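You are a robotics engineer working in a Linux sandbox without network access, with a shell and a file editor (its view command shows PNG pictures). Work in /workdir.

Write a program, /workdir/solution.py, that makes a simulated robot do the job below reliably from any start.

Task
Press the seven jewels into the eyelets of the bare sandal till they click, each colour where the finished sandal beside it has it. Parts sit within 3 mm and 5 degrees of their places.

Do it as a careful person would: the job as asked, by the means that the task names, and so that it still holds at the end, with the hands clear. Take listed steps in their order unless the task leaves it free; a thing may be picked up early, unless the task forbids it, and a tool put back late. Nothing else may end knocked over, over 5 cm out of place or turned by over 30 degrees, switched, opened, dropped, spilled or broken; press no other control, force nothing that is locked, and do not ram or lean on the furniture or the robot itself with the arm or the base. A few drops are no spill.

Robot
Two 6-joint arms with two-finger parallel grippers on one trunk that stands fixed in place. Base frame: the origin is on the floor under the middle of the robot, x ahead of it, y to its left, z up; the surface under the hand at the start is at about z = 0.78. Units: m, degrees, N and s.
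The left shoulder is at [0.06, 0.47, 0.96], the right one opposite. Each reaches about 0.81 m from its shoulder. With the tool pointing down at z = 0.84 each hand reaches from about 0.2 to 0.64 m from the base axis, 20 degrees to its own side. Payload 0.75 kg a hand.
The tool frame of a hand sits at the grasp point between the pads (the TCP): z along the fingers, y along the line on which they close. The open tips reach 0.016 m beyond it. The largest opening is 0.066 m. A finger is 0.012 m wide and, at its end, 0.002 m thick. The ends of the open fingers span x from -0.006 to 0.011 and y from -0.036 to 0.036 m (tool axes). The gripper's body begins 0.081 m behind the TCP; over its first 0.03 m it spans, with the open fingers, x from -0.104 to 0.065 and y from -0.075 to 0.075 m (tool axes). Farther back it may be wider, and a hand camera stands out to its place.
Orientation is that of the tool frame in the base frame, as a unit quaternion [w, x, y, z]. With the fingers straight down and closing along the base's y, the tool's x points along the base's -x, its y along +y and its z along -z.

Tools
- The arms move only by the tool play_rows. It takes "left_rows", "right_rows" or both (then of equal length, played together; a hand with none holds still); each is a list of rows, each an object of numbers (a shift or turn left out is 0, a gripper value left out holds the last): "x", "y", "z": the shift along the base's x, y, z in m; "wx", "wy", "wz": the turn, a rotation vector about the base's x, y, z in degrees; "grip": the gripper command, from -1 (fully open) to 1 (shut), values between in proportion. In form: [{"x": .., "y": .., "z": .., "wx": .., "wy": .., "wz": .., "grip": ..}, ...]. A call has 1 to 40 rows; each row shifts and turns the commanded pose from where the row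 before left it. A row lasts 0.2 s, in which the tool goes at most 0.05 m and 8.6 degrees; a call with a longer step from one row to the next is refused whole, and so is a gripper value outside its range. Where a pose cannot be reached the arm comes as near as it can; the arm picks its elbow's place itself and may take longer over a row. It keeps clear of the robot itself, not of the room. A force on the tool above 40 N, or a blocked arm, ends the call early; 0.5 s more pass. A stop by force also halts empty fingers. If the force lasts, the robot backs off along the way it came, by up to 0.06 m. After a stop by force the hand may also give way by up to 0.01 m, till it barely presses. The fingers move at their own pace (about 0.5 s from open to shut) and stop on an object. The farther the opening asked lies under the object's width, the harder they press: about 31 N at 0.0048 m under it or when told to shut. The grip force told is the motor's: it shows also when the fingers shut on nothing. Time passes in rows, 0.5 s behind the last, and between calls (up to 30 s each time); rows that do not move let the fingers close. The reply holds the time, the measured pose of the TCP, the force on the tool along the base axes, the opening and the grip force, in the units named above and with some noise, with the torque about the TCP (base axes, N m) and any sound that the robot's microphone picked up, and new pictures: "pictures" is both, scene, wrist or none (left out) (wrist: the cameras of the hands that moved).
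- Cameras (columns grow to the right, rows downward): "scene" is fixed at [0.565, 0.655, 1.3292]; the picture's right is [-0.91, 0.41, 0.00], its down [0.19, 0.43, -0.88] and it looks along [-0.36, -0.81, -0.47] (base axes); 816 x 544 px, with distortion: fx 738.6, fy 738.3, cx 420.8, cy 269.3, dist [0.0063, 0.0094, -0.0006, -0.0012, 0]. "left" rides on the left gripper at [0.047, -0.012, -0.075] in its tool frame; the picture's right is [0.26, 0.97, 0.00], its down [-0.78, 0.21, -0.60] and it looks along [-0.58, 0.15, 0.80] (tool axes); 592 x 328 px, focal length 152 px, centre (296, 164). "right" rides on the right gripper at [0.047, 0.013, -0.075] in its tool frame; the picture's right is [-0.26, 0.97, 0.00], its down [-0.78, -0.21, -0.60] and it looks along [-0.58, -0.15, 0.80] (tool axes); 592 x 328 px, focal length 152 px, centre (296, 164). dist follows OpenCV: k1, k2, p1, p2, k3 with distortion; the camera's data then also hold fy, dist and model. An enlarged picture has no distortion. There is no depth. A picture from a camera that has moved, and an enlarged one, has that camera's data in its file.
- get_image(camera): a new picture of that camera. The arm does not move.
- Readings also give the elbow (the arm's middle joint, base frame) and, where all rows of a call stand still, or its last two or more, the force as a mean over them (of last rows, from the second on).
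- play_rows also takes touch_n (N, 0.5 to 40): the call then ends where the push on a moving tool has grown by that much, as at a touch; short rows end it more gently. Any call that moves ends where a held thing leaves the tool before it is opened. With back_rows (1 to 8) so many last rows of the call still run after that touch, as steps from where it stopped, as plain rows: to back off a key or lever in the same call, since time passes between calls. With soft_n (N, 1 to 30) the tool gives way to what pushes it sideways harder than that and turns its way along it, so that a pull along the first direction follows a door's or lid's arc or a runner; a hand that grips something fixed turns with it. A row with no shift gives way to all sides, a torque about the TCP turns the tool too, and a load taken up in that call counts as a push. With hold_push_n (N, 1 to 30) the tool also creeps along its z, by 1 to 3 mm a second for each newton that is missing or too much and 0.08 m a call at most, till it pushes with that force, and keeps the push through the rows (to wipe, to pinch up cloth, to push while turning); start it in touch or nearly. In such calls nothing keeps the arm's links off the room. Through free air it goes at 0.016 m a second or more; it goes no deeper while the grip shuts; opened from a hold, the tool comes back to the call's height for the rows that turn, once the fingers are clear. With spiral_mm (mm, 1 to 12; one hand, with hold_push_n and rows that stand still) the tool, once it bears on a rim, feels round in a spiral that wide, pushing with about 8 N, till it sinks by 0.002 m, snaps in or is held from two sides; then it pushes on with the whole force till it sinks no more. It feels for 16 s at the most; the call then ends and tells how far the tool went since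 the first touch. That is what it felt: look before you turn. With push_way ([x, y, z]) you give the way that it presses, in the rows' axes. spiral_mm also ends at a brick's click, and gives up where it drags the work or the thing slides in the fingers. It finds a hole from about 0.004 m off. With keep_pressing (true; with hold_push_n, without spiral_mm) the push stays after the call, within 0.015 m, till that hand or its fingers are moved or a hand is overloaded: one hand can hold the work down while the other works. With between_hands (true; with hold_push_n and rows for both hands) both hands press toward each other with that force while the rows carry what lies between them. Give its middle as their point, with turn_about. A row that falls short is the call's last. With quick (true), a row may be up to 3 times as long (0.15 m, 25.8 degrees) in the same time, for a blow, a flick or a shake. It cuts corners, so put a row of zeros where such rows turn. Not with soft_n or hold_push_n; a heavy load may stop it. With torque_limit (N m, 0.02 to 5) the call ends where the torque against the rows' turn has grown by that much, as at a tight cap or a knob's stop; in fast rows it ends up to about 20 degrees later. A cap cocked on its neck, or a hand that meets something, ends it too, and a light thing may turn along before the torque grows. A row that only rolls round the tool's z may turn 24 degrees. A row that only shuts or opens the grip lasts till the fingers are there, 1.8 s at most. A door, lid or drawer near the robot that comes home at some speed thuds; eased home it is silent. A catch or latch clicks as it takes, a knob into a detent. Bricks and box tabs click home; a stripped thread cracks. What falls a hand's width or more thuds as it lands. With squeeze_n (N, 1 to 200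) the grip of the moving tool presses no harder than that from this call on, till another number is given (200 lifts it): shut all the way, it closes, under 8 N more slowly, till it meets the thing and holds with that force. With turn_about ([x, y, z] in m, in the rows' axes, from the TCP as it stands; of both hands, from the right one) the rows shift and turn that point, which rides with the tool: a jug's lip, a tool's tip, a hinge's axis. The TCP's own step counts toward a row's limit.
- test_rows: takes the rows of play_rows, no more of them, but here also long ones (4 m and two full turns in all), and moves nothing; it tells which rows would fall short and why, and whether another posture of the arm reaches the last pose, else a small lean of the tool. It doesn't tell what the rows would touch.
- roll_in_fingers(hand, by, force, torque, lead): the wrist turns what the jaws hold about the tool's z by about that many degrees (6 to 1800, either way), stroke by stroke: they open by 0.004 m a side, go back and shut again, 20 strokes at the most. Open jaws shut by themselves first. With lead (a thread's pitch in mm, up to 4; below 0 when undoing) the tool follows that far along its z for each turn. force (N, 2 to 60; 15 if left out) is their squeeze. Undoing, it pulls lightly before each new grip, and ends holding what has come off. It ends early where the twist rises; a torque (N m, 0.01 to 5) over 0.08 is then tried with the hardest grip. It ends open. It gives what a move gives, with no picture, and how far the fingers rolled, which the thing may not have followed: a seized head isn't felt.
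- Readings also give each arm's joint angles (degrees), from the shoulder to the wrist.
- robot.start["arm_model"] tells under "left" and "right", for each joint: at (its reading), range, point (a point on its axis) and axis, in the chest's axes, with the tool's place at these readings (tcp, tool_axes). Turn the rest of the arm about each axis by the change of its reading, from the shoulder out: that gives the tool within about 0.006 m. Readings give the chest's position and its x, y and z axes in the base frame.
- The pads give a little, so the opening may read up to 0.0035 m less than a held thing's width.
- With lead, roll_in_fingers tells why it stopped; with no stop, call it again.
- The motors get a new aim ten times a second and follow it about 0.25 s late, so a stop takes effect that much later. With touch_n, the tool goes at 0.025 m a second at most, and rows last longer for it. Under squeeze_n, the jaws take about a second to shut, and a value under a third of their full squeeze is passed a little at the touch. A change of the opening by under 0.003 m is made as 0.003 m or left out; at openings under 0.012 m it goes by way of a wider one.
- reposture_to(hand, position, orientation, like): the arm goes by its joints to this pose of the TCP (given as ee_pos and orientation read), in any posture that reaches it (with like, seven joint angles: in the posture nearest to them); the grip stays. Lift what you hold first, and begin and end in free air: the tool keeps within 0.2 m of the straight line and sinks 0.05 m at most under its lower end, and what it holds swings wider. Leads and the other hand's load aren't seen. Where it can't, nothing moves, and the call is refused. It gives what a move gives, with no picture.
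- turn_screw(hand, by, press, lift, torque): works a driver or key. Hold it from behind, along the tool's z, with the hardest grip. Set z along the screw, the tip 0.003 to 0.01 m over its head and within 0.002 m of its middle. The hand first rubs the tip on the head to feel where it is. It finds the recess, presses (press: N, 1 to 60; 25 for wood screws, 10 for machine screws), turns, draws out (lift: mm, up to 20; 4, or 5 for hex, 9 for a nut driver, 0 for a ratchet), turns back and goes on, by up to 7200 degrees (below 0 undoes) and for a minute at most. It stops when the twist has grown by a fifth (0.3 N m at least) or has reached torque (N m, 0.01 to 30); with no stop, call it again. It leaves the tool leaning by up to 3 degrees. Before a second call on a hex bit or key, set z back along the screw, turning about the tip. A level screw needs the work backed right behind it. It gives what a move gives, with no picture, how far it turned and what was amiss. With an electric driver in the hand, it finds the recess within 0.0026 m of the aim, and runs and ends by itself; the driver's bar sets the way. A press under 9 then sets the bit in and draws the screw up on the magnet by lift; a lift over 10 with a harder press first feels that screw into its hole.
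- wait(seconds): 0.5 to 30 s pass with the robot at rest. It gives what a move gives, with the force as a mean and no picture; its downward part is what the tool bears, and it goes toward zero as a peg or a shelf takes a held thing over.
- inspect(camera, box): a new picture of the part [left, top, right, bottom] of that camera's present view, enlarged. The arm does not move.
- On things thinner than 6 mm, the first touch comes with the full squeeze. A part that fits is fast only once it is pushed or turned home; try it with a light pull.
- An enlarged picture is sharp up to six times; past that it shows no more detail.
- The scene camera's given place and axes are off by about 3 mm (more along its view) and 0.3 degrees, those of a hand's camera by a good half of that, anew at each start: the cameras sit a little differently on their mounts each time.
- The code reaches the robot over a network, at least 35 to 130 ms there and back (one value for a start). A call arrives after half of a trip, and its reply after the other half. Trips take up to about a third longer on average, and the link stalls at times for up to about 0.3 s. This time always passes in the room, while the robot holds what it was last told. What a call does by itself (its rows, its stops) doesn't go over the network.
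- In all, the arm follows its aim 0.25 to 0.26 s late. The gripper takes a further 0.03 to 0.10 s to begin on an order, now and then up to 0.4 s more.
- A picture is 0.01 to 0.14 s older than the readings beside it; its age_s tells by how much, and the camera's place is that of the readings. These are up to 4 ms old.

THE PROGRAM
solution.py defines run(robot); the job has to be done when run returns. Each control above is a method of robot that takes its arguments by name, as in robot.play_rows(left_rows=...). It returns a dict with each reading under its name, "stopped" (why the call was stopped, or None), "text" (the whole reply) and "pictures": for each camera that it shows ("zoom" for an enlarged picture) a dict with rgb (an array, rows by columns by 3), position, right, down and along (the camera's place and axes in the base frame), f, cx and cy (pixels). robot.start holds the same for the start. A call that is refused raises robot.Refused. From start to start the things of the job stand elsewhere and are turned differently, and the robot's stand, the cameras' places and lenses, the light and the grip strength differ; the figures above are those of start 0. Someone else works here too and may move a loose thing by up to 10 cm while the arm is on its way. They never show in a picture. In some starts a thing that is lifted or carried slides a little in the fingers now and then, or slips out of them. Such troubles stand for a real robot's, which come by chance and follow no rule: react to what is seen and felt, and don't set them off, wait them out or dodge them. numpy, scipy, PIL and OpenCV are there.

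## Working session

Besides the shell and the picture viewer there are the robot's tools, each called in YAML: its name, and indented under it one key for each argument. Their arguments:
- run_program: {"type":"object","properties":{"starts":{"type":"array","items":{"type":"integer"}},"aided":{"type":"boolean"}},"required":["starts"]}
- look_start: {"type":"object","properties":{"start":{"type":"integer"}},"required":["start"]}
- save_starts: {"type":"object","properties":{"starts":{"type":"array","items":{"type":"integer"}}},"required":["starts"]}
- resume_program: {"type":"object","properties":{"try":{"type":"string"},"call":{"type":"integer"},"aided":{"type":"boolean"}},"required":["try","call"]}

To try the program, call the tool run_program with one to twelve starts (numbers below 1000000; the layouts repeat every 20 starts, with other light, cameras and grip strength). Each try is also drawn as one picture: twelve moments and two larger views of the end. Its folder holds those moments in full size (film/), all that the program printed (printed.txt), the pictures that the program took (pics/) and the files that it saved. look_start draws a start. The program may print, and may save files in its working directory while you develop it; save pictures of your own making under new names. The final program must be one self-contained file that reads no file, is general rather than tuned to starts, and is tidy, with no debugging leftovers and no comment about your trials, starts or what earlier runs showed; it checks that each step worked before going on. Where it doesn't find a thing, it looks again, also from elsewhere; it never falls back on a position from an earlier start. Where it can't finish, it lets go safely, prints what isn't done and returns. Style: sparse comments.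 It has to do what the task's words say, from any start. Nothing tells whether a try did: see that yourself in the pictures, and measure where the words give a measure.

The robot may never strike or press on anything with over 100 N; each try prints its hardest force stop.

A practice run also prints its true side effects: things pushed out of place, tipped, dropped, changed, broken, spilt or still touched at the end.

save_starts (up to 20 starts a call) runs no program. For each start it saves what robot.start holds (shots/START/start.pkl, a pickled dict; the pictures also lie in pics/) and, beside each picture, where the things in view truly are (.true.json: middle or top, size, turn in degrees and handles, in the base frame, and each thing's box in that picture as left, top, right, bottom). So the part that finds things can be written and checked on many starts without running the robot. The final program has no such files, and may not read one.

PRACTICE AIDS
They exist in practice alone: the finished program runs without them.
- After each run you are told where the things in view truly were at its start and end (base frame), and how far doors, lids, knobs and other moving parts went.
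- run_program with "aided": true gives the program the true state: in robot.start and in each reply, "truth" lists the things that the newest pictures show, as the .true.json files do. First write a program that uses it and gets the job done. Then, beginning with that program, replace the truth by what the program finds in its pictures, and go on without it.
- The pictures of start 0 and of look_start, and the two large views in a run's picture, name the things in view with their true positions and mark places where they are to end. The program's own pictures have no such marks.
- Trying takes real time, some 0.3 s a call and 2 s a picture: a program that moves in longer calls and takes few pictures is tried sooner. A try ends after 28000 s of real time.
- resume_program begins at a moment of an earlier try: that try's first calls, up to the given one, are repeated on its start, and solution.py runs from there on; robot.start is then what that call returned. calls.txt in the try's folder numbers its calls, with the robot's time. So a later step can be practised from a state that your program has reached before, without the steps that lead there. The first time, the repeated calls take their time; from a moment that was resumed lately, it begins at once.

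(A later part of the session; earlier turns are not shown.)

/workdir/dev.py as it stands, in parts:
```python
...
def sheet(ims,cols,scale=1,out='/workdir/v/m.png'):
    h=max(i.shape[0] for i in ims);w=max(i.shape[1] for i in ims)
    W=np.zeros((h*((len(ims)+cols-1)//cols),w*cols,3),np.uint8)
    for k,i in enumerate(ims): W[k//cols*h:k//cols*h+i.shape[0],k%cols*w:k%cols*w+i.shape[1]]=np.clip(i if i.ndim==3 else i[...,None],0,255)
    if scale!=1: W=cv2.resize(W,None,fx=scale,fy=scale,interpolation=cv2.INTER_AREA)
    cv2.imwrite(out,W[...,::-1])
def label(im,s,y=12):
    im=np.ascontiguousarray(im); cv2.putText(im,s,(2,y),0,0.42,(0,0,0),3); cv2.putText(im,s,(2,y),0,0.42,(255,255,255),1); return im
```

```bash
cd /workdir && ls && wc -l src/*.py *.py && cat src/a_base.py src/b_view.py
```

```text
a1.py
a2.py
a3.py
a4.py
a5.py
a6.py
dev.py
e1.py
e2.py
e3.py
e4.py
exlib.py
kin.py
mont.py
pics
runs
shots
solution.py
src
start0
v
   85 src/a_base.py
  150 src/b_view.py
   30 a1.py
   64 a2.py
   23 a3.py
    8 a4.py
   25 a5.py
   19 a6.py
   18 dev.py
   14 e1.py
   27 e2.py
   25 e3.py
   43 e4.py
   52 exlib.py
   28 kin.py
   13 mont.py
  123 solution.py
  747 total
import itertools

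import cv2
import numpy as np
from scipy.optimize import least_squares
from scipy.spatial.transform import Rotation

MM = 1e-3
UP = np.array([0.0, 0.0, 1.0])


def unit(v):
    v = np.asarray(v, float)
    return v / np.maximum(np.linalg.norm(v, axis=-1, keepdims=True), 1e-12)


def norm(v):
    return float(np.linalg.norm(v))


def cross(a, b):
    return np.array([a[1] * b[2] - a[2] * b[1], a[2] * b[0] - a[0] * b[2], a[0] * b[1] - a[1] * b[0]])


def turn(w):
    return cv2.Rodrigues(np.array(w, float))[0]


def about(axis, degrees):
    return turn(unit(axis) * np.radians(degrees))


def turn_of(R):
    return Rotation.from_matrix(R).as_rotvec()


def angle(a, b):
    return float(np.degrees(np.arccos(np.clip(unit(a) @ unit(b), -1, 1))))


def turn_onto(a, b):
    """Smallest rotation that takes direction a to direction b."""
    w = cross(unit(a), unit(b))
    return about(w if norm(w) > 1e-9 else frame_along(a)[:, 0], angle(a, b))


def frame_along(z, x_hint=None):
    z = unit(z)
    if x_hint is None or norm(cross(z, x_hint)) < 1e-6:
        x_hint = np.eye(3)[np.argmin(np.abs(z))]
    y = unit(cross(z, x_hint))
    return np.column_stack([cross(y, z), y, z])


class Pose:
    def __init__(self, R=np.eye(3), p=(0, 0, 0)):
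        self.R, self.p = np.array(R, float), np.array(p, float)

    def __call__(self, points):
        return np.asarray(points) @ self.R.T + self.p

    def __mul__(self, other):
        return Pose(self.R @ other.R, self(other.p))

    def inv(self):
        return Pose(self.R.T, -self.R.T @ self.p)

    def shifted(self, d):
        return Pose(self.R, self.p + d)

    def to(self, other):
        """Shift and rotation vector that lead to the other pose."""
        return np.r_[other.p - self.p, turn_of(other.R @ self.R.T)]

    def moved(self, step):
        return Pose(turn(step[3:]) @ self.R, self.p + step[:3])

    @property
    def z(self):
        return self.R[:, 2]


def pose_of_picture(pic):
    R = np.column_stack([pic["right"], pic["down"], pic["along"]])
    return Pose(Rotation.from_matrix(R).as_matrix(), pic["position"])


# ---------------------------------------------------------------- pictures

CONTRAST = np.array([[0.15, 0.15, 0.08], [0.8, -0.8, 0.0], [0.4, 0.4, -0.8]], np.float32)


class View:
    """A picture with its camera's pose, and a mask of what the own fingers hide."""

    def __init__(self, rgb, f, centre, pose):
        self.raw, self.f, self.c, self.pose = rgb, float(f), np.array(centre, float), pose
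        self.rgb = cv2.GaussianBlur(rgb.astype(np.float32), (0, 0), 0.7)
        self.size = np.array(rgb.shape[1::-1])
        self.hidden = np.zeros(rgb.shape[:2], np.uint8)

    def project(self, X):
        d = (np.asarray(X) - self.pose.p) @ self.pose.R
        return d[..., :2] / np.maximum(d[..., 2:], 1e-4) * self.f + self.c

    def depth(self, X):
        return (np.asarray(X) - self.pose.p) @ self.pose.z

    def ray(self, uv):
        d = (np.asarray(uv, float) - self.c) / self.f
        return unit(np.concatenate([d, np.ones_like(d[..., :1])], -1) @ self.pose.R.T)

    def on_level(self, uv, z):
        d = self.ray(uv)
        return self.pose.p + d * (z - self.pose.p[2]) / np.minimum(d[..., 2:], -0.05)

    def sample(self, uv, image=None):
        uv = np.asarray(uv, np.float32) - 0.5
        flat = uv if uv.ndim == 3 else uv.reshape(1, -1, 2)
        out = cv2.remap(self.rgb if image is None else image, flat, None, cv2.INTER_LINEAR,
                        borderMode=cv2.BORDER_REPLICATE)
        return out if uv.ndim == 3 else out[0]

    def sees(self, uv, margin=2):
        inside = ((uv > margin) & (uv < self.size - margin)).all(-1)
        ij = np.clip(uv, 0, self.size - 1).astype(int)
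        return inside & (self.hidden[ij[..., 1], ij[..., 0]] == 0)

    def warped(self, homography, size):
        """Picture and mask of what is unseen, for a mapping from new pixels to own ones."""
        half = np.array([[1, 0, 0.5], [0, 1, 0.5], [0, 0, 1]])
        H = np.linalg.inv(half) @ homography @ half
        flags = cv2.INTER_LINEAR | cv2.WARP_INVERSE_MAP
        rgb = cv2.warpPerspective(self.rgb, H, size, flags=flags, borderMode=cv2.BORDER_REPLICATE)
        return rgb, cv2.warpPerspective(self.hidden, H, size, flags=flags, borderValue=1)

    def matrix(self):
        return np.array([[self.f, 0, self.c[0]], [0, self.f, self.c[1]], [0, 0, 1]])

    def facing(self, X, metres_a_pixel, side):
        """The surroundings of X as a camera pointed straight at it would show them."""
        d = X - self.pose.p
        pose = Pose(frame_along(d, self.pose.R[:, 0]), self.pose.p)
        f = norm(d) / metres_a_pixel
        K = np.array([[f, 0, side / 2], [0, f, side / 2], [0, 0, 1]])
        shrink = self.f / self.depth(X) * metres_a_pixel
        source = self
        if shrink > 1.5:
            source = View(cv2.GaussianBlur(self.rgb, (0, 0), 0.35 * shrink), self.f, self.c, self.pose)
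            source.hidden = self.hidden
        rgb, hidden = source.warped(self.matrix() @ self.pose.R.T @ pose.R @ np.linalg.inv(K), (side, side))
        out = View(rgb, f, (side / 2, side / 2), pose)
        out.rgb, out.hidden = rgb, hidden
        return out

    def plan(self, z, corner, metres_a_pixel, size):
        """Top view of the level z; columns run along x and rows along y."""
        M = np.array([[metres_a_pixel, 0, corner[0]], [0, metres_a_pixel, corner[1]], [0, 0, z]])
        M[:, 2] -= self.pose.p
        rgb, hidden = self.warped(self.matrix() @ self.pose.R.T @ M, size)
        j, i = np.meshgrid(np.arange(size[0]), np.arange(size[1]))
        ahead = self.pose.z @ M
        return rgb, (hidden > 0) | (ahead[0] * j + ahead[1] * i + ahead[2] < 0.02)


def nearest_edges(view, X, tangent, reach):
    """For outline points: pixel, normal, offset of the best colour edge along it, and its strength."""
    uv = view.project(X)
    t = unit(view.project(X + 1e-4 * tangent) - uv)
    n = np.column_stack([-t[:, 1], t[:, 0]])
    step = max(0.5, reach / 10)
    s = np.arange(-reach - step, reach + 1.01 * step, step)
    at = uv[:, None] + n[:, None] * s[None, :, None]
    gap = max(0.75, 0.7 * step) * n[:, None]
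    side = 1.2 * t[:, None]
    a = view.sample(at + gap + side) + view.sample(at + gap - side)
    b = view.sample(at - gap + side) + view.sample(at - gap - side)
    light = (a + b).mean(axis=(1, 2))[:, None] / 4 + 40
    g = np.linalg.norm((a - b) @ CONTRAST.T, axis=2) / 2 / light
    peak = (g[:, 1:-1] >= g[:, :-2]) & (g[:, 1:-1] >= g[:, 2:])
    k = 1 + np.argmax(peak * np.sqrt(g[:, 1:-1]) * np.exp(-0.7 * (s[1:-1] / reach) ** 2), axis=1)
    i = np.arange(len(X))
    lo, mid, hi = g[i, k - 1], g[i, k], g[i, k + 1]
    offset = s[k] + step * np.clip(0.5 * (lo - hi) / np.minimum(lo - 2 * mid + hi, -1e-6), -1, 1)
    strength = mid * peak[i, k - 1] * view.sees(uv) * view.sees(uv + n * offset[:, None])
    return uv, n, offset, strength


def fit_outline(view, outline, pose, spread, reaches, prior=None):
    """Rigid pose whose outline lies on the picture's edges, and the share of it that does.

    outline(eye) gives points, tangents and weights as seen from eye in the model's frame;
    spread holds the six standard deviations around the prior pose, in the base's axes."""
    prior = prior or pose
    stiff = np.diag(1 / np.asarray(spread, float) ** 2)
    for reach in reaches:
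        X, T, w = outline(pose.inv()(view.pose.p))
        X = pose(X)
        uv, n, offset, strength = nearest_edges(view, X, T @ pose.R.T, reach)
        d = (X - view.pose.p) @ view.pose.R
        lift = np.column_stack([n, -(n * d[:, :2]).sum(1) / d[:, 2]]) * (view.f / d[:, 2:]) @ view.pose.R.T
        J = np.hstack([lift, np.cross(X - pose.p, lift)])
        w = w * np.clip(strength / 0.06, 0, 1)
        back = pose.to(prior)
        step = np.zeros(6)
        for width in (reach, 0.5 * reach, 0.3 * reach):
            width = max(width, 0.7)
            k = w / (1 + ((offset - J @ step) / width) ** 2) ** 2 / max(1.0, 0.1 * reach ** 2)
            step = np.linalg.solve(J.T @ (k[:, None] * J) + stiff, J.T @ (k * offset) + stiff @ back)
        pose = pose.moved(step)
    return pose, support(view, outline, pose)


def support(view, outline, pose):
    X, T, w = outline(pose.inv()(view.pose.p))
    uv, _, offset, strength = nearest_edges(view, pose(X), T @ pose.R.T, 2.5)
    seen = w * view.sees(uv)
    good = np.clip(strength / 0.06, 0, 1) / (1 + (offset / 1.2) ** 4)
    return float((seen * good).sum() / max(seen.sum(), 0.4 * w.sum()))


def circle(centre, radius, count):
    a = np.arange(count) * 2 * np.pi / count
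    ring = np.column_stack([np.cos(a), np.sin(a), 0 * a])
    return centre + radius * ring, np.column_stack([-ring[:, 1], ring[:, 0], 0 * a]), np.ones(count)


def line(a, b, count):
    a, b = np.asarray(a, float), np.asarray(b, float)
    s = (np.arange(count)[:, None] + 0.5) / count
    return a + s * (b - a), np.tile(unit(b - a), (count, 1)), np.ones(count)


def joined(parts):
    return tuple(np.concatenate(column) for column in zip(*parts))
```

```bash
cd /workdir && cat exlib.py kin.py dev.py solution.py mont.py; cat a6.py
```

```text
import numpy as np, pickle, time
from scipy.spatial.transform import Rotation as Rot
np.set_printoptions(precision=4,suppress=True,linewidth=200)
def quat(q): return Rot.from_quat([q[1],q[2],q[3],q[0]])
DOWN=Rot.from_matrix(np.diag([-1.,1,-1]))
def rz(d): return Rot.from_euler('z',d,degrees=True)
class Ex:
    def __init__(s,robot):
        s.robot=robot; st=robot.start; s.last=st
        s.cmd={h:[np.array(st[h+'_ee_pos']),quat(st[h+'_orientation'])] for h in('left','right')}
        s.log=[]; s.rec('start',st)
    def rec(s,tag,r):
        d={k:v for k,v in r.items() if k!='pictures'}
        d['pictures']={c:{k:v for k,v in p.items()} for c,p in (r.get('pictures') or {}).items()}
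        d['tag']=tag; d['cmd']={h:(c[0].copy(),c[1].as_matrix()) for h,c in s.cmd.items()}
        s.log.append(d)
        if 'left_ee_pos' in r: s.last=r
    def move(s,h,p=None,R=None,grip=None,hold=2,step=0.03,tag='',quiet=False,**kw):
        p0,R0=s.cmd[h]
        p=p0 if p is None else np.array(p); R=R0 if R is None else R
        d=p-p0; w=np.degrees((R*R0.inv()).as_rotvec())
        n=int(max(1,np.ceil(np.linalg.norm(d)/step),np.ceil(np.linalg.norm(w)/8)))
        row=dict(x=d[0]/n,y=d[1]/n,z=d[2]/n,wx=w[0]/n,wy=w[1]/n,wz=w[2]/n)
        row={k:float(v) for k,v in row.items()}
        if grip is not None: row['grip']=grip
        r=s.robot.play_rows(**{h+'_rows':[row]*n+[{}]*hold},**kw)
        s.cmd[h]=[p,R]
        if not quiet: print(tag,h,'err',np.round((np.array(r[h+'_ee_pos'])-p)*1000,1),np.round(np.degrees((quat(r[h+'_orientation'])*R.inv()).as_rotvec()),1),r[h+'_contact_force'],r[h+'_gripper_width'],r['stopped'])
        s.rec(tag,r)
        return r
    def zoom(s,c,box,tag='zoom'):
        r=s.robot.inspect(camera=c,box=[int(b) for b in box]); s.rec(tag,r)
        return r['pictures']['zoom']
    def save(s): pickle.dump(s.log,open('log.pkl','wb'))
CAMP={'left':np.array([0.047,-0.012,-0.075]),'right':np.array([0.047,0.013,-0.075])}
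def proj(p,X):
    d=np.array(X)-p['position']; z=d@p['along']
    return np.array([p['cx']+p['f']*(d@p['right'])/z,p['cy']+p['f']*(d@p['down'])/z]),z
def zoom_at(e,h,X,k,tag='zoom'):
    r=e.last; R=quat(r[h+'_orientation']); p=np.array(r[h+'_ee_pos'])
    c=e.camR[h]; Rm=R.as_matrix()@c
    cam=dict(position=p+R.apply(CAMP[h]),right=Rm[:,0],down=Rm[:,1],along=Rm[:,2],f=152.4,cx=296,cy=164)
    u,z=proj(cam,X); w=592/k/2;hh=328/k/2
    u=np.clip(u,[w,hh],[592-w,328-hh])
    return e.zoom(h,[u[0]-w,u[1]-hh,u[0]+w,u[1]+hh],tag)
def setup(e):
    e.camR={}
    for h in('left','right'):
        p=e.robot.start['pictures'][h]
        e.camR[h]=quat(e.robot.start[h+'_orientation']).as_matrix().T@np.array([p['right'],p['down'],p['along']]).T
def ry(d): return Rot.from_euler('y',d,degrees=True)
def rx(d): return Rot.from_euler('x',d,degrees=True)
import numpy as np
from scipy.spatial.transform import Rotation as Rot
J6=[0,1,3,4,5,6]
def rod(a,t):
    K=np.array([[0,-a[2],a[1]],[a[2],0,-a[0]],[-a[1],a[0],0]])
    return np.eye(3)+np.sin(t)*K+(1-np.cos(t))*K@K
class Kin:
    def __init__(s,st,h):
        m=st['arm_model'][h]
        s.q0=np.radians(np.array(m['at'])[J6]); s.lim=np.radians(np.array(m['range'])[J6])
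        c=np.array(st['chest position'])
        s.pt=np.array(m['point'])[J6]+c; s.ax=np.array(m['axis'])[J6]; s.ax/=np.linalg.norm(s.ax,axis=1)[:,None]
        s.p0=np.array(m['tcp'])+c; s.R0=Rot.from_matrix(np.array(m['tool_axes']).T).as_matrix()
    def fk(s,q):
        R=np.eye(3);t=np.zeros(3);P=[];A=[]
        for i in range(6):
            P.append(R@s.pt[i]+t);A.append(R@s.ax[i])
            Ri=rod(s.ax[i],q[i]-s.q0[i]); t=t+R@(s.pt[i]-Ri@s.pt[i]); R=R@Ri
        p=R@s.p0+t;P=np.array(P);A=np.array(A)
        return p,R@s.R0,np.vstack([np.cross(A,p-P).T,A.T])
    def ik(s,p,R,q):
        q=np.array(q,float)
        for _ in range(50):
            p1,R1,J=s.fk(q)
            e=np.r_[p-p1,Rot.from_matrix(R@R1.T).as_rotvec()]
            if np.abs(e).max()<1e-7: break
            d=np.linalg.solve(J.T@J+1e-7*np.eye(6),J.T@e); q+=d/max(1,np.abs(d).max()/0.3)
        return q
import glob,pickle,sys
for _f in sorted(glob.glob('/workdir/src/*.py')): exec(compile(open(_f).read(),_f,'exec'))
np.set_printoptions(precision=2,suppress=True,linewidth=200)
def qm(q): return Rotation.from_quat([q[1],q[2],q[3],q[0]]).as_matrix()
def mkview(p,pose=None): return View(p['rgb'],p['f'],(p['cx'],p['cy']),pose or pose_of_picture(p))
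def draw(view,outline,pose,im=None,col=(255,0,255),k=1):
    im=np.clip(view.raw,0,255).astype(np.uint8).copy() if im is None else im
    X,T,w=outline(pose.inv()(view.pose.p))
    for u in view.project(pose(X)): cv2.circle(im,(int((u[0]*k-.5)*16),int((u[1]*k-.5)*16)),10,col,-1,cv2.LINE_AA,4)
    return im
def sheet(ims,cols,scale=1,out='/workdir/v/m.png'):
    h=max(i.shape[0] for i in ims);w=max(i.shape[1] for i in ims)
    W=np.zeros((h*((len(ims)+cols-1)//cols),w*cols,3),np.uint8)
    for k,i in enumerate(ims): W[k//cols*h:k//cols*h+i.shape[0],k%cols*w:k%cols*w+i.shape[1]]=np.clip(i if i.ndim==3 else i[...,None],0,255)
    if scale!=1: W=cv2.resize(W,None,fx=scale,fy=scale,interpolation=cv2.INTER_AREA)
    cv2.imwrite(out,W[...,::-1])
def label(im,s,y=12):
    im=np.ascontiguousarray(im); cv2.putText(im,s,(2,y),0,0.42,(0,0,0),3); cv2.putText(im,s,(2,y),0,0.42,(255,255,255),1); return im
import numpy as np, pickle, time
from scipy.spatial.transform import Rotation as Rot
np.set_printoptions(precision=4,suppress=True,linewidth=200)
def quat(q): return Rot.from_quat([q[1],q[2],q[3],q[0]])
DOWN=Rot.from_matrix(np.diag([-1.,1,-1]))
def rz(d): return Rot.from_euler('z',d,degrees=True)
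class Ex:
    def __init__(s,robot):
        s.robot=robot; st=robot.start; s.last=st
        s.cmd={h:[np.array(st[h+'_ee_pos']),quat(st[h+'_orientation'])] for h in('left','right')}
        s.log=[]; s.rec('start',st)
    def rec(s,tag,r):
        d={k:v for k,v in r.items() if k!='pictures'}
        d['pictures']={c:{k:v for k,v in p.items()} for c,p in (r.get('pictures') or {}).items()}
        d['tag']=tag; d['cmd']={h:(c[0].copy(),c[1].as_matrix()) for h,c in s.cmd.items()}
        s.log.append(d)
        if 'left_ee_pos' in r: s.last=r
    def move(s,h,p=None,R=None,grip=None,hold=2,step=0.03,tag='',quiet=False,**kw):
        p0,R0=s.cmd[h]
        p=p0 if p is None else np.array(p); R=R0 if R is None else R
        d=p-p0; w=np.degrees((R*R0.inv()).as_rotvec())
        n=int(max(1,np.ceil(np.linalg.norm(d)/step),np.ceil(np.linalg.norm(w)/8)))
        row=dict(x=d[0]/n,y=d[1]/n,z=d[2]/n,wx=w[0]/n,wy=w[1]/n,wz=w[2]/n)
        row={k:float(v) for k,v in row.items()}
        if grip is not None: row['grip']=grip
        r=s.robot.play_rows(**{h+'_rows':[row]*n+[{}]*hold},**kw)
        s.cmd[h]=[p,R]
        if not quiet: print(tag,h,'err',np.round((np.array(r[h+'_ee_pos'])-p)*1000,1),np.round(np.degrees((quat(r[h+'_orientation'])*R.inv()).as_rotvec()),1),r[h+'_contact_force'],r[h+'_gripper_width'],r['stopped'])
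        s.rec(tag,r)
        return r
    def zoom(s,c,box,tag='zoom'):
        r=s.robot.inspect(camera=c,box=[int(b) for b in box]); s.rec(tag,r)
        return r['pictures']['zoom']
    def save(s): pickle.dump(s.log,open('log.pkl','wb'))
CAMP={'left':np.array([0.047,-0.012,-0.075]),'right':np.array([0.047,0.013,-0.075])}
def proj(p,X):
    d=np.array(X)-p['position']; z=d@p['along']
    return np.array([p['cx']+p['f']*(d@p['right'])/z,p['cy']+p['f']*(d@p['down'])/z]),z
def zoom_at(e,h,X,k,tag='zoom'):
    r=e.last; R=quat(r[h+'_orientation']); p=np.array(r[h+'_ee_pos'])
    c=e.camR[h]; Rm=R.as_matrix()@c
    cam=dict(position=p+R.apply(CAMP[h]),right=Rm[:,0],down=Rm[:,1],along=Rm[:,2],f=152.4,cx=296,cy=164)
    u,z=proj(cam,X); w=592/k/2;hh=328/k/2
    u=np.clip(u,[w,hh],[592-w,328-hh])
    return e.zoom(h,[u[0]-w,u[1]-hh,u[0]+w,u[1]+hh],tag)
def setup(e):
    e.camR={}
    for h in('left','right'):
        p=e.robot.start['pictures'][h]
        e.camR[h]=quat(e.robot.start[h+'_orientation']).as_matrix().T@np.array([p['right'],p['down'],p['along']]).T
def ry(d): return Rot.from_euler('y',d,degrees=True)
def rx(d): return Rot.from_euler('x',d,degrees=True)
import numpy as np
from scipy.spatial.transform import Rotation as Rot
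J6=[0,1,3,4,5,6]
def rod(a,t):
    K=np.array([[0,-a[2],a[1]],[a[2],0,-a[0]],[-a[1],a[0],0]])
    return np.eye(3)+np.sin(t)*K+(1-np.cos(t))*K@K
class Kin:
    def __init__(s,st,h):
        m=st['arm_model'][h]
        s.q0=np.radians(np.array(m['at'])[J6]); s.lim=np.radians(np.array(m['range'])[J6])
        c=np.array(st['chest position'])
        s.pt=np.array(m['point'])[J6]+c; s.ax=np.array(m['axis'])[J6]; s.ax/=np.linalg.norm(s.ax,axis=1)[:,None]
        s.p0=np.array(m['tcp'])+c; s.R0=Rot.from_matrix(np.array(m['tool_axes']).T).as_matrix()
    def fk(s,q):
        R=np.eye(3);t=np.zeros(3);P=[];A=[]
        for i in range(6):
            P.append(R@s.pt[i]+t);A.append(R@s.ax[i])
            Ri=rod(s.ax[i],q[i]-s.q0[i]); t=t+R@(s.pt[i]-Ri@s.pt[i]); R=R@Ri
        p=R@s.p0+t;P=np.array(P);A=np.array(A)
        return p,R@s.R0,np.vstack([np.cross(A,p-P).T,A.T])
    def ik(s,p,R,q):
        q=np.array(q,float)
        for _ in range(50):
            p1,R1,J=s.fk(q)
            e=np.r_[p-p1,Rot.from_matrix(R@R1.T).as_rotvec()]
            if np.abs(e).max()<1e-7: break
            d=np.linalg.solve(J.T@J+1e-7*np.eye(6),J.T@e); q+=d/max(1,np.abs(d).max()/0.3)
        return q
def run(robot):
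    e=Ex(robot); setup(e)
    rng=np.random.default_rng(int(abs(robot.start['pictures']['scene']['position'][0])*1e4))
    K={h:Kin(robot.start,h) for h in('left','right')}
    SH={'left':np.array([0.06,0.47,0.96]),'right':np.array([0.06,-0.47,0.96])}
    TH={}
    def note(r):
        for t in r.get('truth',[]): TH[(t['name'],tuple(t['centre']))]=t
    note(robot.start)
    e.move('right',[0.30,-0.40,1.08],DOWN,quiet=True)
    note(e.move('left',[0.36,0.2,1.06],ry(10)*DOWN,quiet=True,pictures='both',tag='survey'))
    note(robot.get_image(camera='left'))
    e.zoom('left',[148,0,444,164],'survey')
    e.move('left',[0.33,0.42,1.05],DOWN,quiet=True)
    B=np.array([t['centre'] for t in TH.values() if t['name']=='sandal board'][0])
    S=B+[-0.062,0.123,0.061]; RK=B+[-0.02,-0.165,0.012]
    for dx in(-0.03,0.11):
        note(e.move('right',RK+[dx,-0.03,0.21],ry(8)*DOWN,quiet=True,pictures='wrist',tag='survey'))
        e.zoom('right',[148,0,444,164],'survey')
    e.move('right',RK+[-0.03,-0.03,0.12],DOWN,quiet=True)
    e.zoom('right',[216,88,376,177],'fingers')
    e.move('right',grip=0,quiet=True,hold=4)
    for t in list(TH.values()):
        if 'jewel' not in t['name']: continue
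        T=np.array(t['centre'])
        d=T-SH['right']; d[2]=0; rad=np.linalg.norm(d); d/=rad
        tilt=np.degrees(np.arcsin(np.clip((rad-0.57)/0.25,0,0.7)))
        R=Rot.from_rotvec(np.radians(tilt)*np.cross([0,0,-1],d))*rz(rng.uniform(-80,80))*DOWN
        e.move('right',T+R.apply([0.004,0,-0.055]),R,quiet=True)
        zoom_at(e,'right',T,3.5,'jewel '+repr(t))
    e.move('right',[0.3,-0.4,1.0],DOWN,quiet=True)
    e.move('left',S+[0,0,0.12],DOWN,quiet=True)
    e.zoom('left',[216,88,376,177],'fingers')
    e.move('left',grip=0.3,quiet=True,hold=4)
    for k in range(3):
        R=Rot.from_rotvec(np.radians(rng.uniform(-15,15,3)*[1,1,0]))*rz(rng.uniform(-120,60))*DOWN
        e.move('left',S+R.apply([-0.03,0,-0.055]),R,quiet=True)
        zoom_at(e,'left',S,2.4,'bare')
    F=S+[0.124,0,0.01]
    e.move('left',F+[0,0,0.08],DOWN,quiet=True)
    zoom_at(e,'left',F,2.4,'fin')
    e.log[0]['TH']=list(TH.values())
    e.save()
import sys
from PIL import Image, ImageDraw
def mont(out,files,cols=2,scale=1.0):
    ims=[Image.open(f).convert('RGB') for f in files]
    ims=[i.resize((int(i.width*scale),int(i.height*scale))) for i in ims]
    w=max(i.width for i in ims);h=max(i.height for i in ims)
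    W=Image.new('RGB',(w*cols,h*((len(ims)+cols-1)//cols)))
    for k,(i,f) in enumerate(zip(ims,files)):
        ImageDraw.Draw(i).text((3,3),f.split('/')[-1],fill=(255,0,255))
        W.paste(i,((k%cols)*w,(k//cols)*h))
    W.save(out)
if __name__=='__main__':
    mont('/workdir/v/m.png',sys.argv[3:],int(sys.argv[1]),float(sys.argv[2]))
from dev import *
def model(w,x=(1.7,11.95,1.5,15.4,-.116,.206,.415)):
    x0,x1,t,zt,s2,s3x,s3y=x; parts=[]
    for sg in(-1,1):
        y=sg*w/2
        A=np.array([x0*MM,y,zt*MM]);B=np.array([x1*MM,y,zt*MM]);C=B+[0,sg*t*MM,0]
        parts+=[line(C,C+np.array([s3x,sg*s3y,-1])*0.022,25),line(A,B,14),line(A,A+np.array([s2,0,-1])*0.022,20)]
    return joined(parts)
ims=[];A={'left':[],'right':[]}
for d in sorted(glob.glob('runs/006_*')):
    L=pickle.load(open(d+'/log.pkl','rb')); st=L[0]
    for r,h in zip([r for r in L if r['tag']=='fingers'],('right','left')):
        mount=Pose(qm(st[h+'_orientation']),st[h+'_ee_pos']).inv()*pose_of_picture(st['pictures'][h])
        v=mkview(r['pictures']['zoom'],mount); o=lambda e:model(0.066)
        P,s=fit_outline(v,o,Pose(),[.003]*3+[1e-4]*3,(24,18,12,8,5,3,2,2))
        print(d,h,mount.p*1e3,P.p*1e3,'cam in finger frame',(mount.p-P.p)*1e3,round(s,2)); A[h].append(np.r_[P.p,mount.p-P.p]*1e3)
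        ims.append(draw(v,o,P))
for h in A: print(h,np.mean(A[h],0),np.std(A[h],0))
sheet(ims[:6],2)
```

View /workdir/start0/pics/000_scene.png

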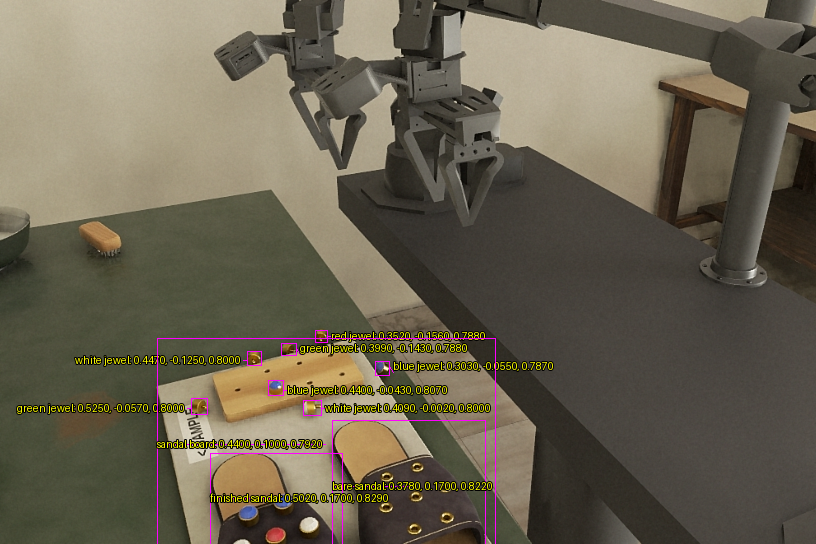

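```bash
cd /workdir && cat > t.py <<'E'
from dev import *
ims=[]
for d in ['runs/006_start1','runs/006_start3','runs/006_start8','runs/006_start13']:
    L=pickle.load(open(d+'/log.pkl','rb'))
    for r in L:
        if r['tag'].startswith('jewel'):
            t=eval(r['tag'][6:]); p=r['pictures']['zoom']
            ims.append(label(p['rgb'][:,132:460].copy(),f"{d[-2:]} {t['name'][:5]} tilt {t.get('tilt')}"))
print(len(ims)); sheet(ims[:28],7,0.7)
E
python3 t.py; cat e3.py | head -30; python3 - <<'E'
import pickle
L=pickle.load(open('/workdir/runs/003_start0/log.pkl','rb'))
print(len(L)); print(L[3]['text'])
E
```

```text
28
def run(robot):
    e=Ex(robot); setup(e)
    H=np.array([0.38,0.05,0.95])
    RR=rx(45)*rz(-90)*DOWN; RL=rx(-45)*DOWN
    print(RR.as_matrix(),RL.as_matrix())
    e.move('left',H+[0,0.12,0.12],RL,grip=0.1)
    r=e.move('right',H+RR.apply([0,0,-0.012]),RR,grip=0.5)
    print(r['right_joint angles'],r['left_joint angles'],r['text'][-300:])
    e.move('left',H+RL.apply([0,0,-0.06]),RL,pictures='both')
    zoom_at(e,'left',H,2)
    r=e.move('left',H+RL.apply([0,0,-0.04]),RL,pictures='both')
    zoom_at(e,'left',H,3)
    zoom_at(e,'right',H,3)
    print(r['right_joint angles'],r['left_joint angles'])
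    d=RL.apply([0,0,0.005])
    t=robot.test_rows(left_rows=[dict(x=d[0],y=d[1],z=d[2])]*10); print(t['text'])
    print({k:v for k,v in t.items() if k!='text'})
    e.move('left',H+[0,0.12,0.12],RL,grip=-1)
    # side view of right fingers
    for yaw in(-90,-45,0):
        R2=rx(80)*rz(yaw)*DOWN
        e.move('right',H+[0,0,-0.02],R2,grip=0.3)
        e.move('left',H+[-0.0,0.03,0.07],rx(-20)*rz(-90)*ry(10)*DOWN)
        zoom_at(e,'left',H+[0,-0.005,-0.02],2.5)
    e.save()
124
time: 8.6
left_ee_pos: [0.2983, 0.4496, 1.0042]
left_orientation: [-0.004, 0.0, 1.0, -0.007]
left_contact_force: [2.8, -0.8, 1.1]
left_mean force: [3.97, -0.35, 0.6]
left_moment: [0.08, 0.09, 0.0]
left_gripper_width: 0.066
left_finger_force: 0.0
left_joint angles: [4.2, -21.4, 0.0, 122.4, 0.8, 79.4, 4.0]
left_elbow: [0.0061, 0.4741, 1.2611]
right_ee_pos: [0.3967, -0.1415, 0.8726]
right_orientation: [0.0, 0.0, 1.0, 0.001]
right_contact_force: [-4.3, -2.8, 1.6]
right_mean force: [-3.57, -3.29, 2.38]
right_moment: [-0.16, 0.22, -0.03]
right_gripper_width: 0.066
right_finger_force: 0.0
right_joint angles: [44.3, 28.7, 0.0, 85.4, 0.1, 65.9, 44.2]
right_elbow: [0.1999, -0.3331, 1.1949]
chest position: [-0.0001, -0.0, 0.96]
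chest axes: [[1.0, 0.0, 0.0], [0.0, 1.0, 0.0], [0.0, 0.0, 1.0]]
```

View /workdir/v/m.png

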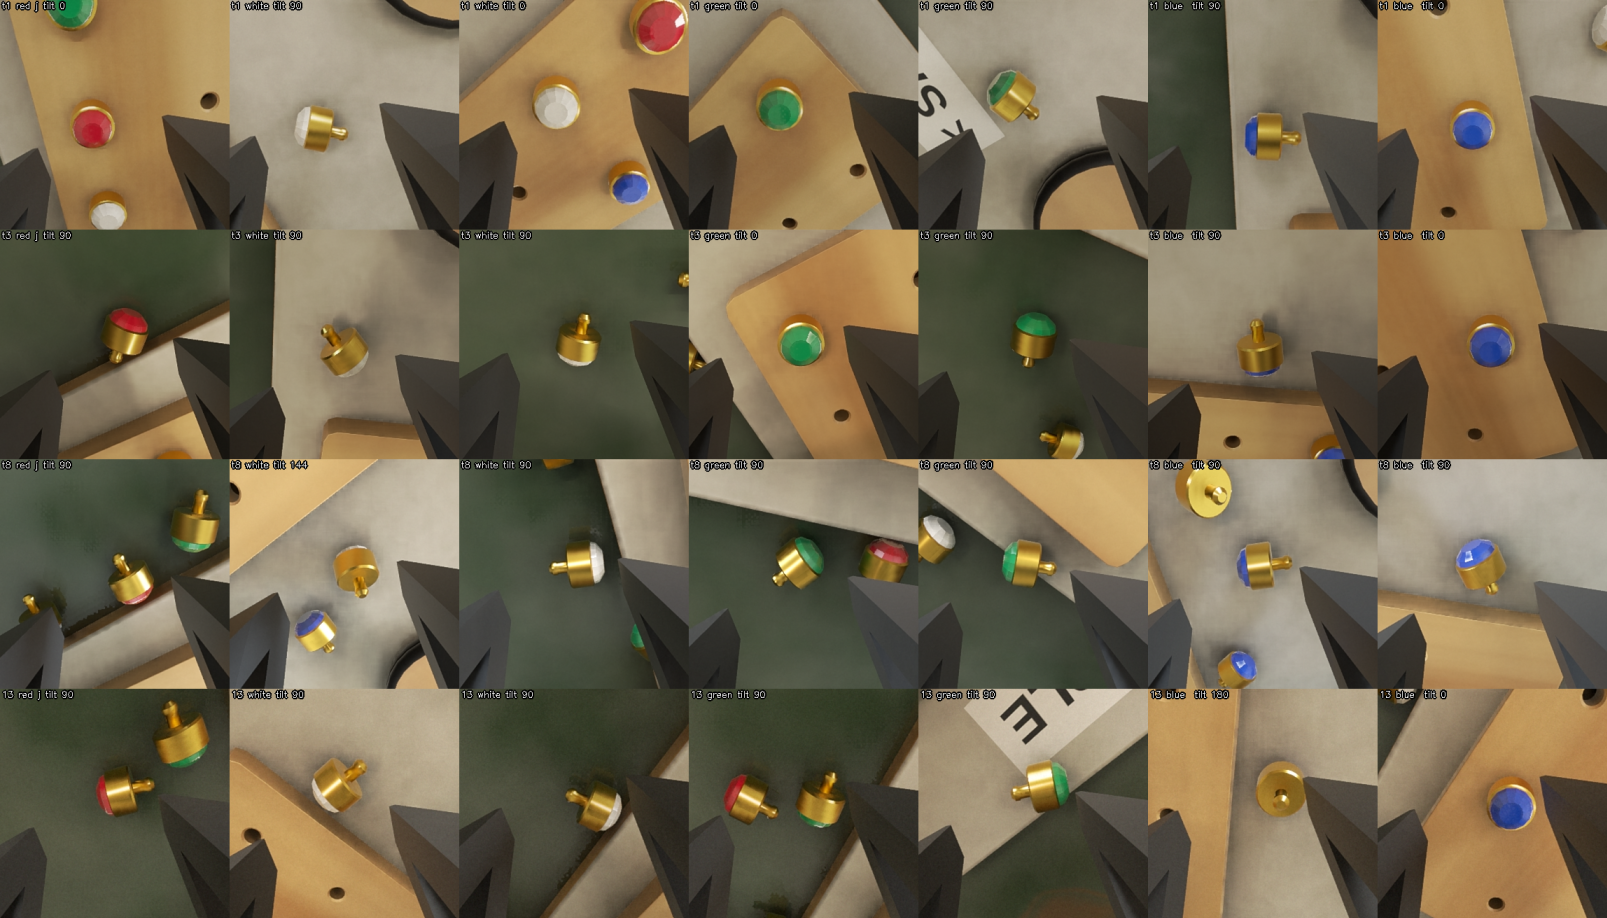

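```bash
cd /workdir && python3 - <<'E'
import pickle,numpy as np
np.set_printoptions(precision=4,suppress=True,linewidth=200)
st=pickle.load(open('shots/0/start.pkl','rb'))
for h in ('left','right'):
    for k,v in st['arm_model'][h].items(): print(h,k,np.array(v).tolist())
print({k:v for k,v in st['pictures']['left'].items() if k!='rgb'})
print([k for k in st])
for s in range(0,20,3):
    st=pickle.load(open(f'shots/{s}/start.pkl','rb')); print(s,st['chest position'],st['chest axes'][0],st['arm_model']['left']['point'][1],st['left_ee_pos'],st['right_ee_pos'])
E
cat a3.py
```

```text
left at [61.06, 19.95, 0.0, 62.38, 0.0, 98.54, 60.78]
left range [[-175.0, 175.0], [-104.0, 70.0], [0.0, 0.0], [2.0, 178.0], [-175.0, 175.0], [-105.0, 126.0], [-175.0, 175.0]]
left point [[0.06, 0.47, -0.0481], [0.06, 0.47, 0.0], [0.06, 0.47, 0.0], [0.1366, 0.3315, 0.2617], [0.2325, 0.158, 0.2884], [0.2805, 0.0713, 0.3018], [0.2797, 0.0727, 0.197]]
left axis [[0.0, 0.0, -1.0], [0.8751, 0.484, 0.0], [0.0, 0.0, 0.0], [0.8751, 0.484, 0.0], [-0.4796, 0.8673, -0.1336], [0.8751, 0.484, 0.0], [0.0073, -0.0133, 0.9999]]
left slides [False, False, False, False, False, False, False]
left tcp [0.2791, 0.0739, 0.102]
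left tool_axes [[-1.0, 0.004, 0.0066], [0.0041, 0.9999, 0.0132], [-0.0065, 0.0133, -0.9999]]
right at [51.12, 11.84, 0.0, 76.42, 0.07, 92.66, 50.9]
right range [[-175.0, 175.0], [-104.0, 70.0], [0.0, 0.0], [2.0, 178.0], [-175.0, 175.0], [-105.0, 126.0], [-175.0, 175.0]]
right point [[0.06, -0.47, -0.048], [0.06, -0.47, 0.0], [0.06, -0.47, 0.0], [0.1352, -0.3767, 0.2814], [0.2607, -0.2211, 0.2875], [0.3234, -0.1433, 0.2905], [0.3223, -0.1445, 0.1858]]
right axis [[0.0, 0.0, 1.0], [-0.7785, 0.6277, 0.0], [0.0, 0.0, 0.0], [-0.7785, 0.6277, 0.0], [0.6274, 0.7781, 0.0304], [-0.7785, 0.6276, 0.0012], [-0.0109, -0.0117, -0.9999]]
right slides [False, False, False, False, False, False, False]
right tcp [0.3213, -0.1456, 0.0908]
right tool_axes [[-0.9999, -0.003, 0.0102], [-0.0032, 0.9999, -0.0116], [-0.0101, -0.0117, -0.9999]]
{'position': array([0.2317, 0.0607, 1.1381]), 'right': array([-0.2495,  0.9683,  0.0163]), 'down': array([0.7812, 0.1912, 0.5944]), 'along': array([ 0.5723,  0.161 , -0.804 ]), 'f': 152.4, 'cx': 296.0, 'cy': 164.0, 'age_s': 0.034}
['stopped', 'text', 'time', 'left_ee_pos', 'left_orientation', 'left_contact_force', 'left_moment', 'left_gripper_width', 'left_finger_force', 'left_joint angles', 'left_elbow', 'right_ee_pos', 'right_orientation', 'right_contact_force', 'right_moment', 'right_gripper_width', 'right_finger_force', 'right_joint angles', 'right_elbow', 'chest position', 'chest axes', 'pictures', 'arm_model']
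0 [-0.0001, -0.0, 0.96] [1.0, -0.0002, 0.0] [0.06, 0.47, 0.0] [0.2791, 0.0739, 1.0621] [0.3214, -0.1458, 1.0508]
3 [-0.0, -0.0001, 0.96] [1.0, 0.0, 0.0] [0.06, 0.47, 0.0] [0.3955, 0.4699, 1.0352] [0.261, -0.3843, 1.1119]
6 [0.0, 0.0001, 0.96] [1.0, 0.0, 0.0] [0.06, 0.47, 0.0] [0.286, 0.037, 1.0535] [0.3845, -0.2525, 1.0553]
9 [0.0002, -0.0001, 0.9601] [1.0, 0.0, 0.0] [0.06, 0.47, 0.0] [0.2875, -0.0101, 1.0114] [0.3551, -0.463, 1.145]
12 [-0.0001, 0.0001, 0.96] [1.0, 0.0, 0.0] [0.06, 0.47, 0.0] [0.2782, 0.077, 1.0537] [0.3269, -0.1328, 1.0127]
15 [-0.0, -0.0, 0.96] [1.0, -0.0002, 0.0] [0.06, 0.47, 0.0] [0.351, 0.0217, 1.011] [0.328, -0.259, 1.1093]
18 [-0.0001, 0.0001, 0.96] [1.0, 0.0, 0.0] [0.06, 0.47, 0.0] [0.3047, 0.1798, 1.1135] [0.3333, -0.115, 1.0124]
import pickle,sys
from kin import *
import numpy as np
from scipy.optimize import least_squares
np.set_printoptions(precision=2,suppress=True,linewidth=200)
L=pickle.load(open(sys.argv[1]+'/log.pkl','rb'))
K=Kin(L[0],'right')
def qm(q): return Rot.from_quat([q[1],q[2],q[3],q[0]]).as_matrix()
E=[];T=[];JJ=[];Q=[]
for r in L[2:]:
    qj=np.radians(np.array(r['right_joint angles'])[J6])
    p,R,J=K.fk(qj)
    pc,Rc=r['cmd']['right']
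    E.append(np.r_[pc-r['right_ee_pos'],Rot.from_matrix(Rc@qm(r['right_orientation']).T).as_rotvec()])
    T.append(J.T@np.r_[r.get('right_mean force',r['right_contact_force']),r['right_moment']]);JJ.append(np.linalg.inv(J));Q.append(qj)
E=np.array(E);T=np.array(T);JJ=np.array(JJ)
def ee(x): return np.einsum('nij,nj->ni',JJ,E+x[:6]*1e-3)
def res(x): return np.r_[((ee(x)-T/x[6:12]-x[12:18])*57.3).ravel(),x[:6]*0.01]
s=least_squares(res,np.r_[np.zeros(6),-np.ones(6)*100,np.zeros(6)]);x=s.x
print(x[:6],x[6:12],np.degrees(x[12:]),s.fun[:-6].reshape(-1,6).std(0))
e=np.degrees(ee(x))
print(e.min(0),e.max(0),T.min(0),T.max(0))
for k in range(0,62): print(L[k+2]['tag'],e[k],T[k])
```

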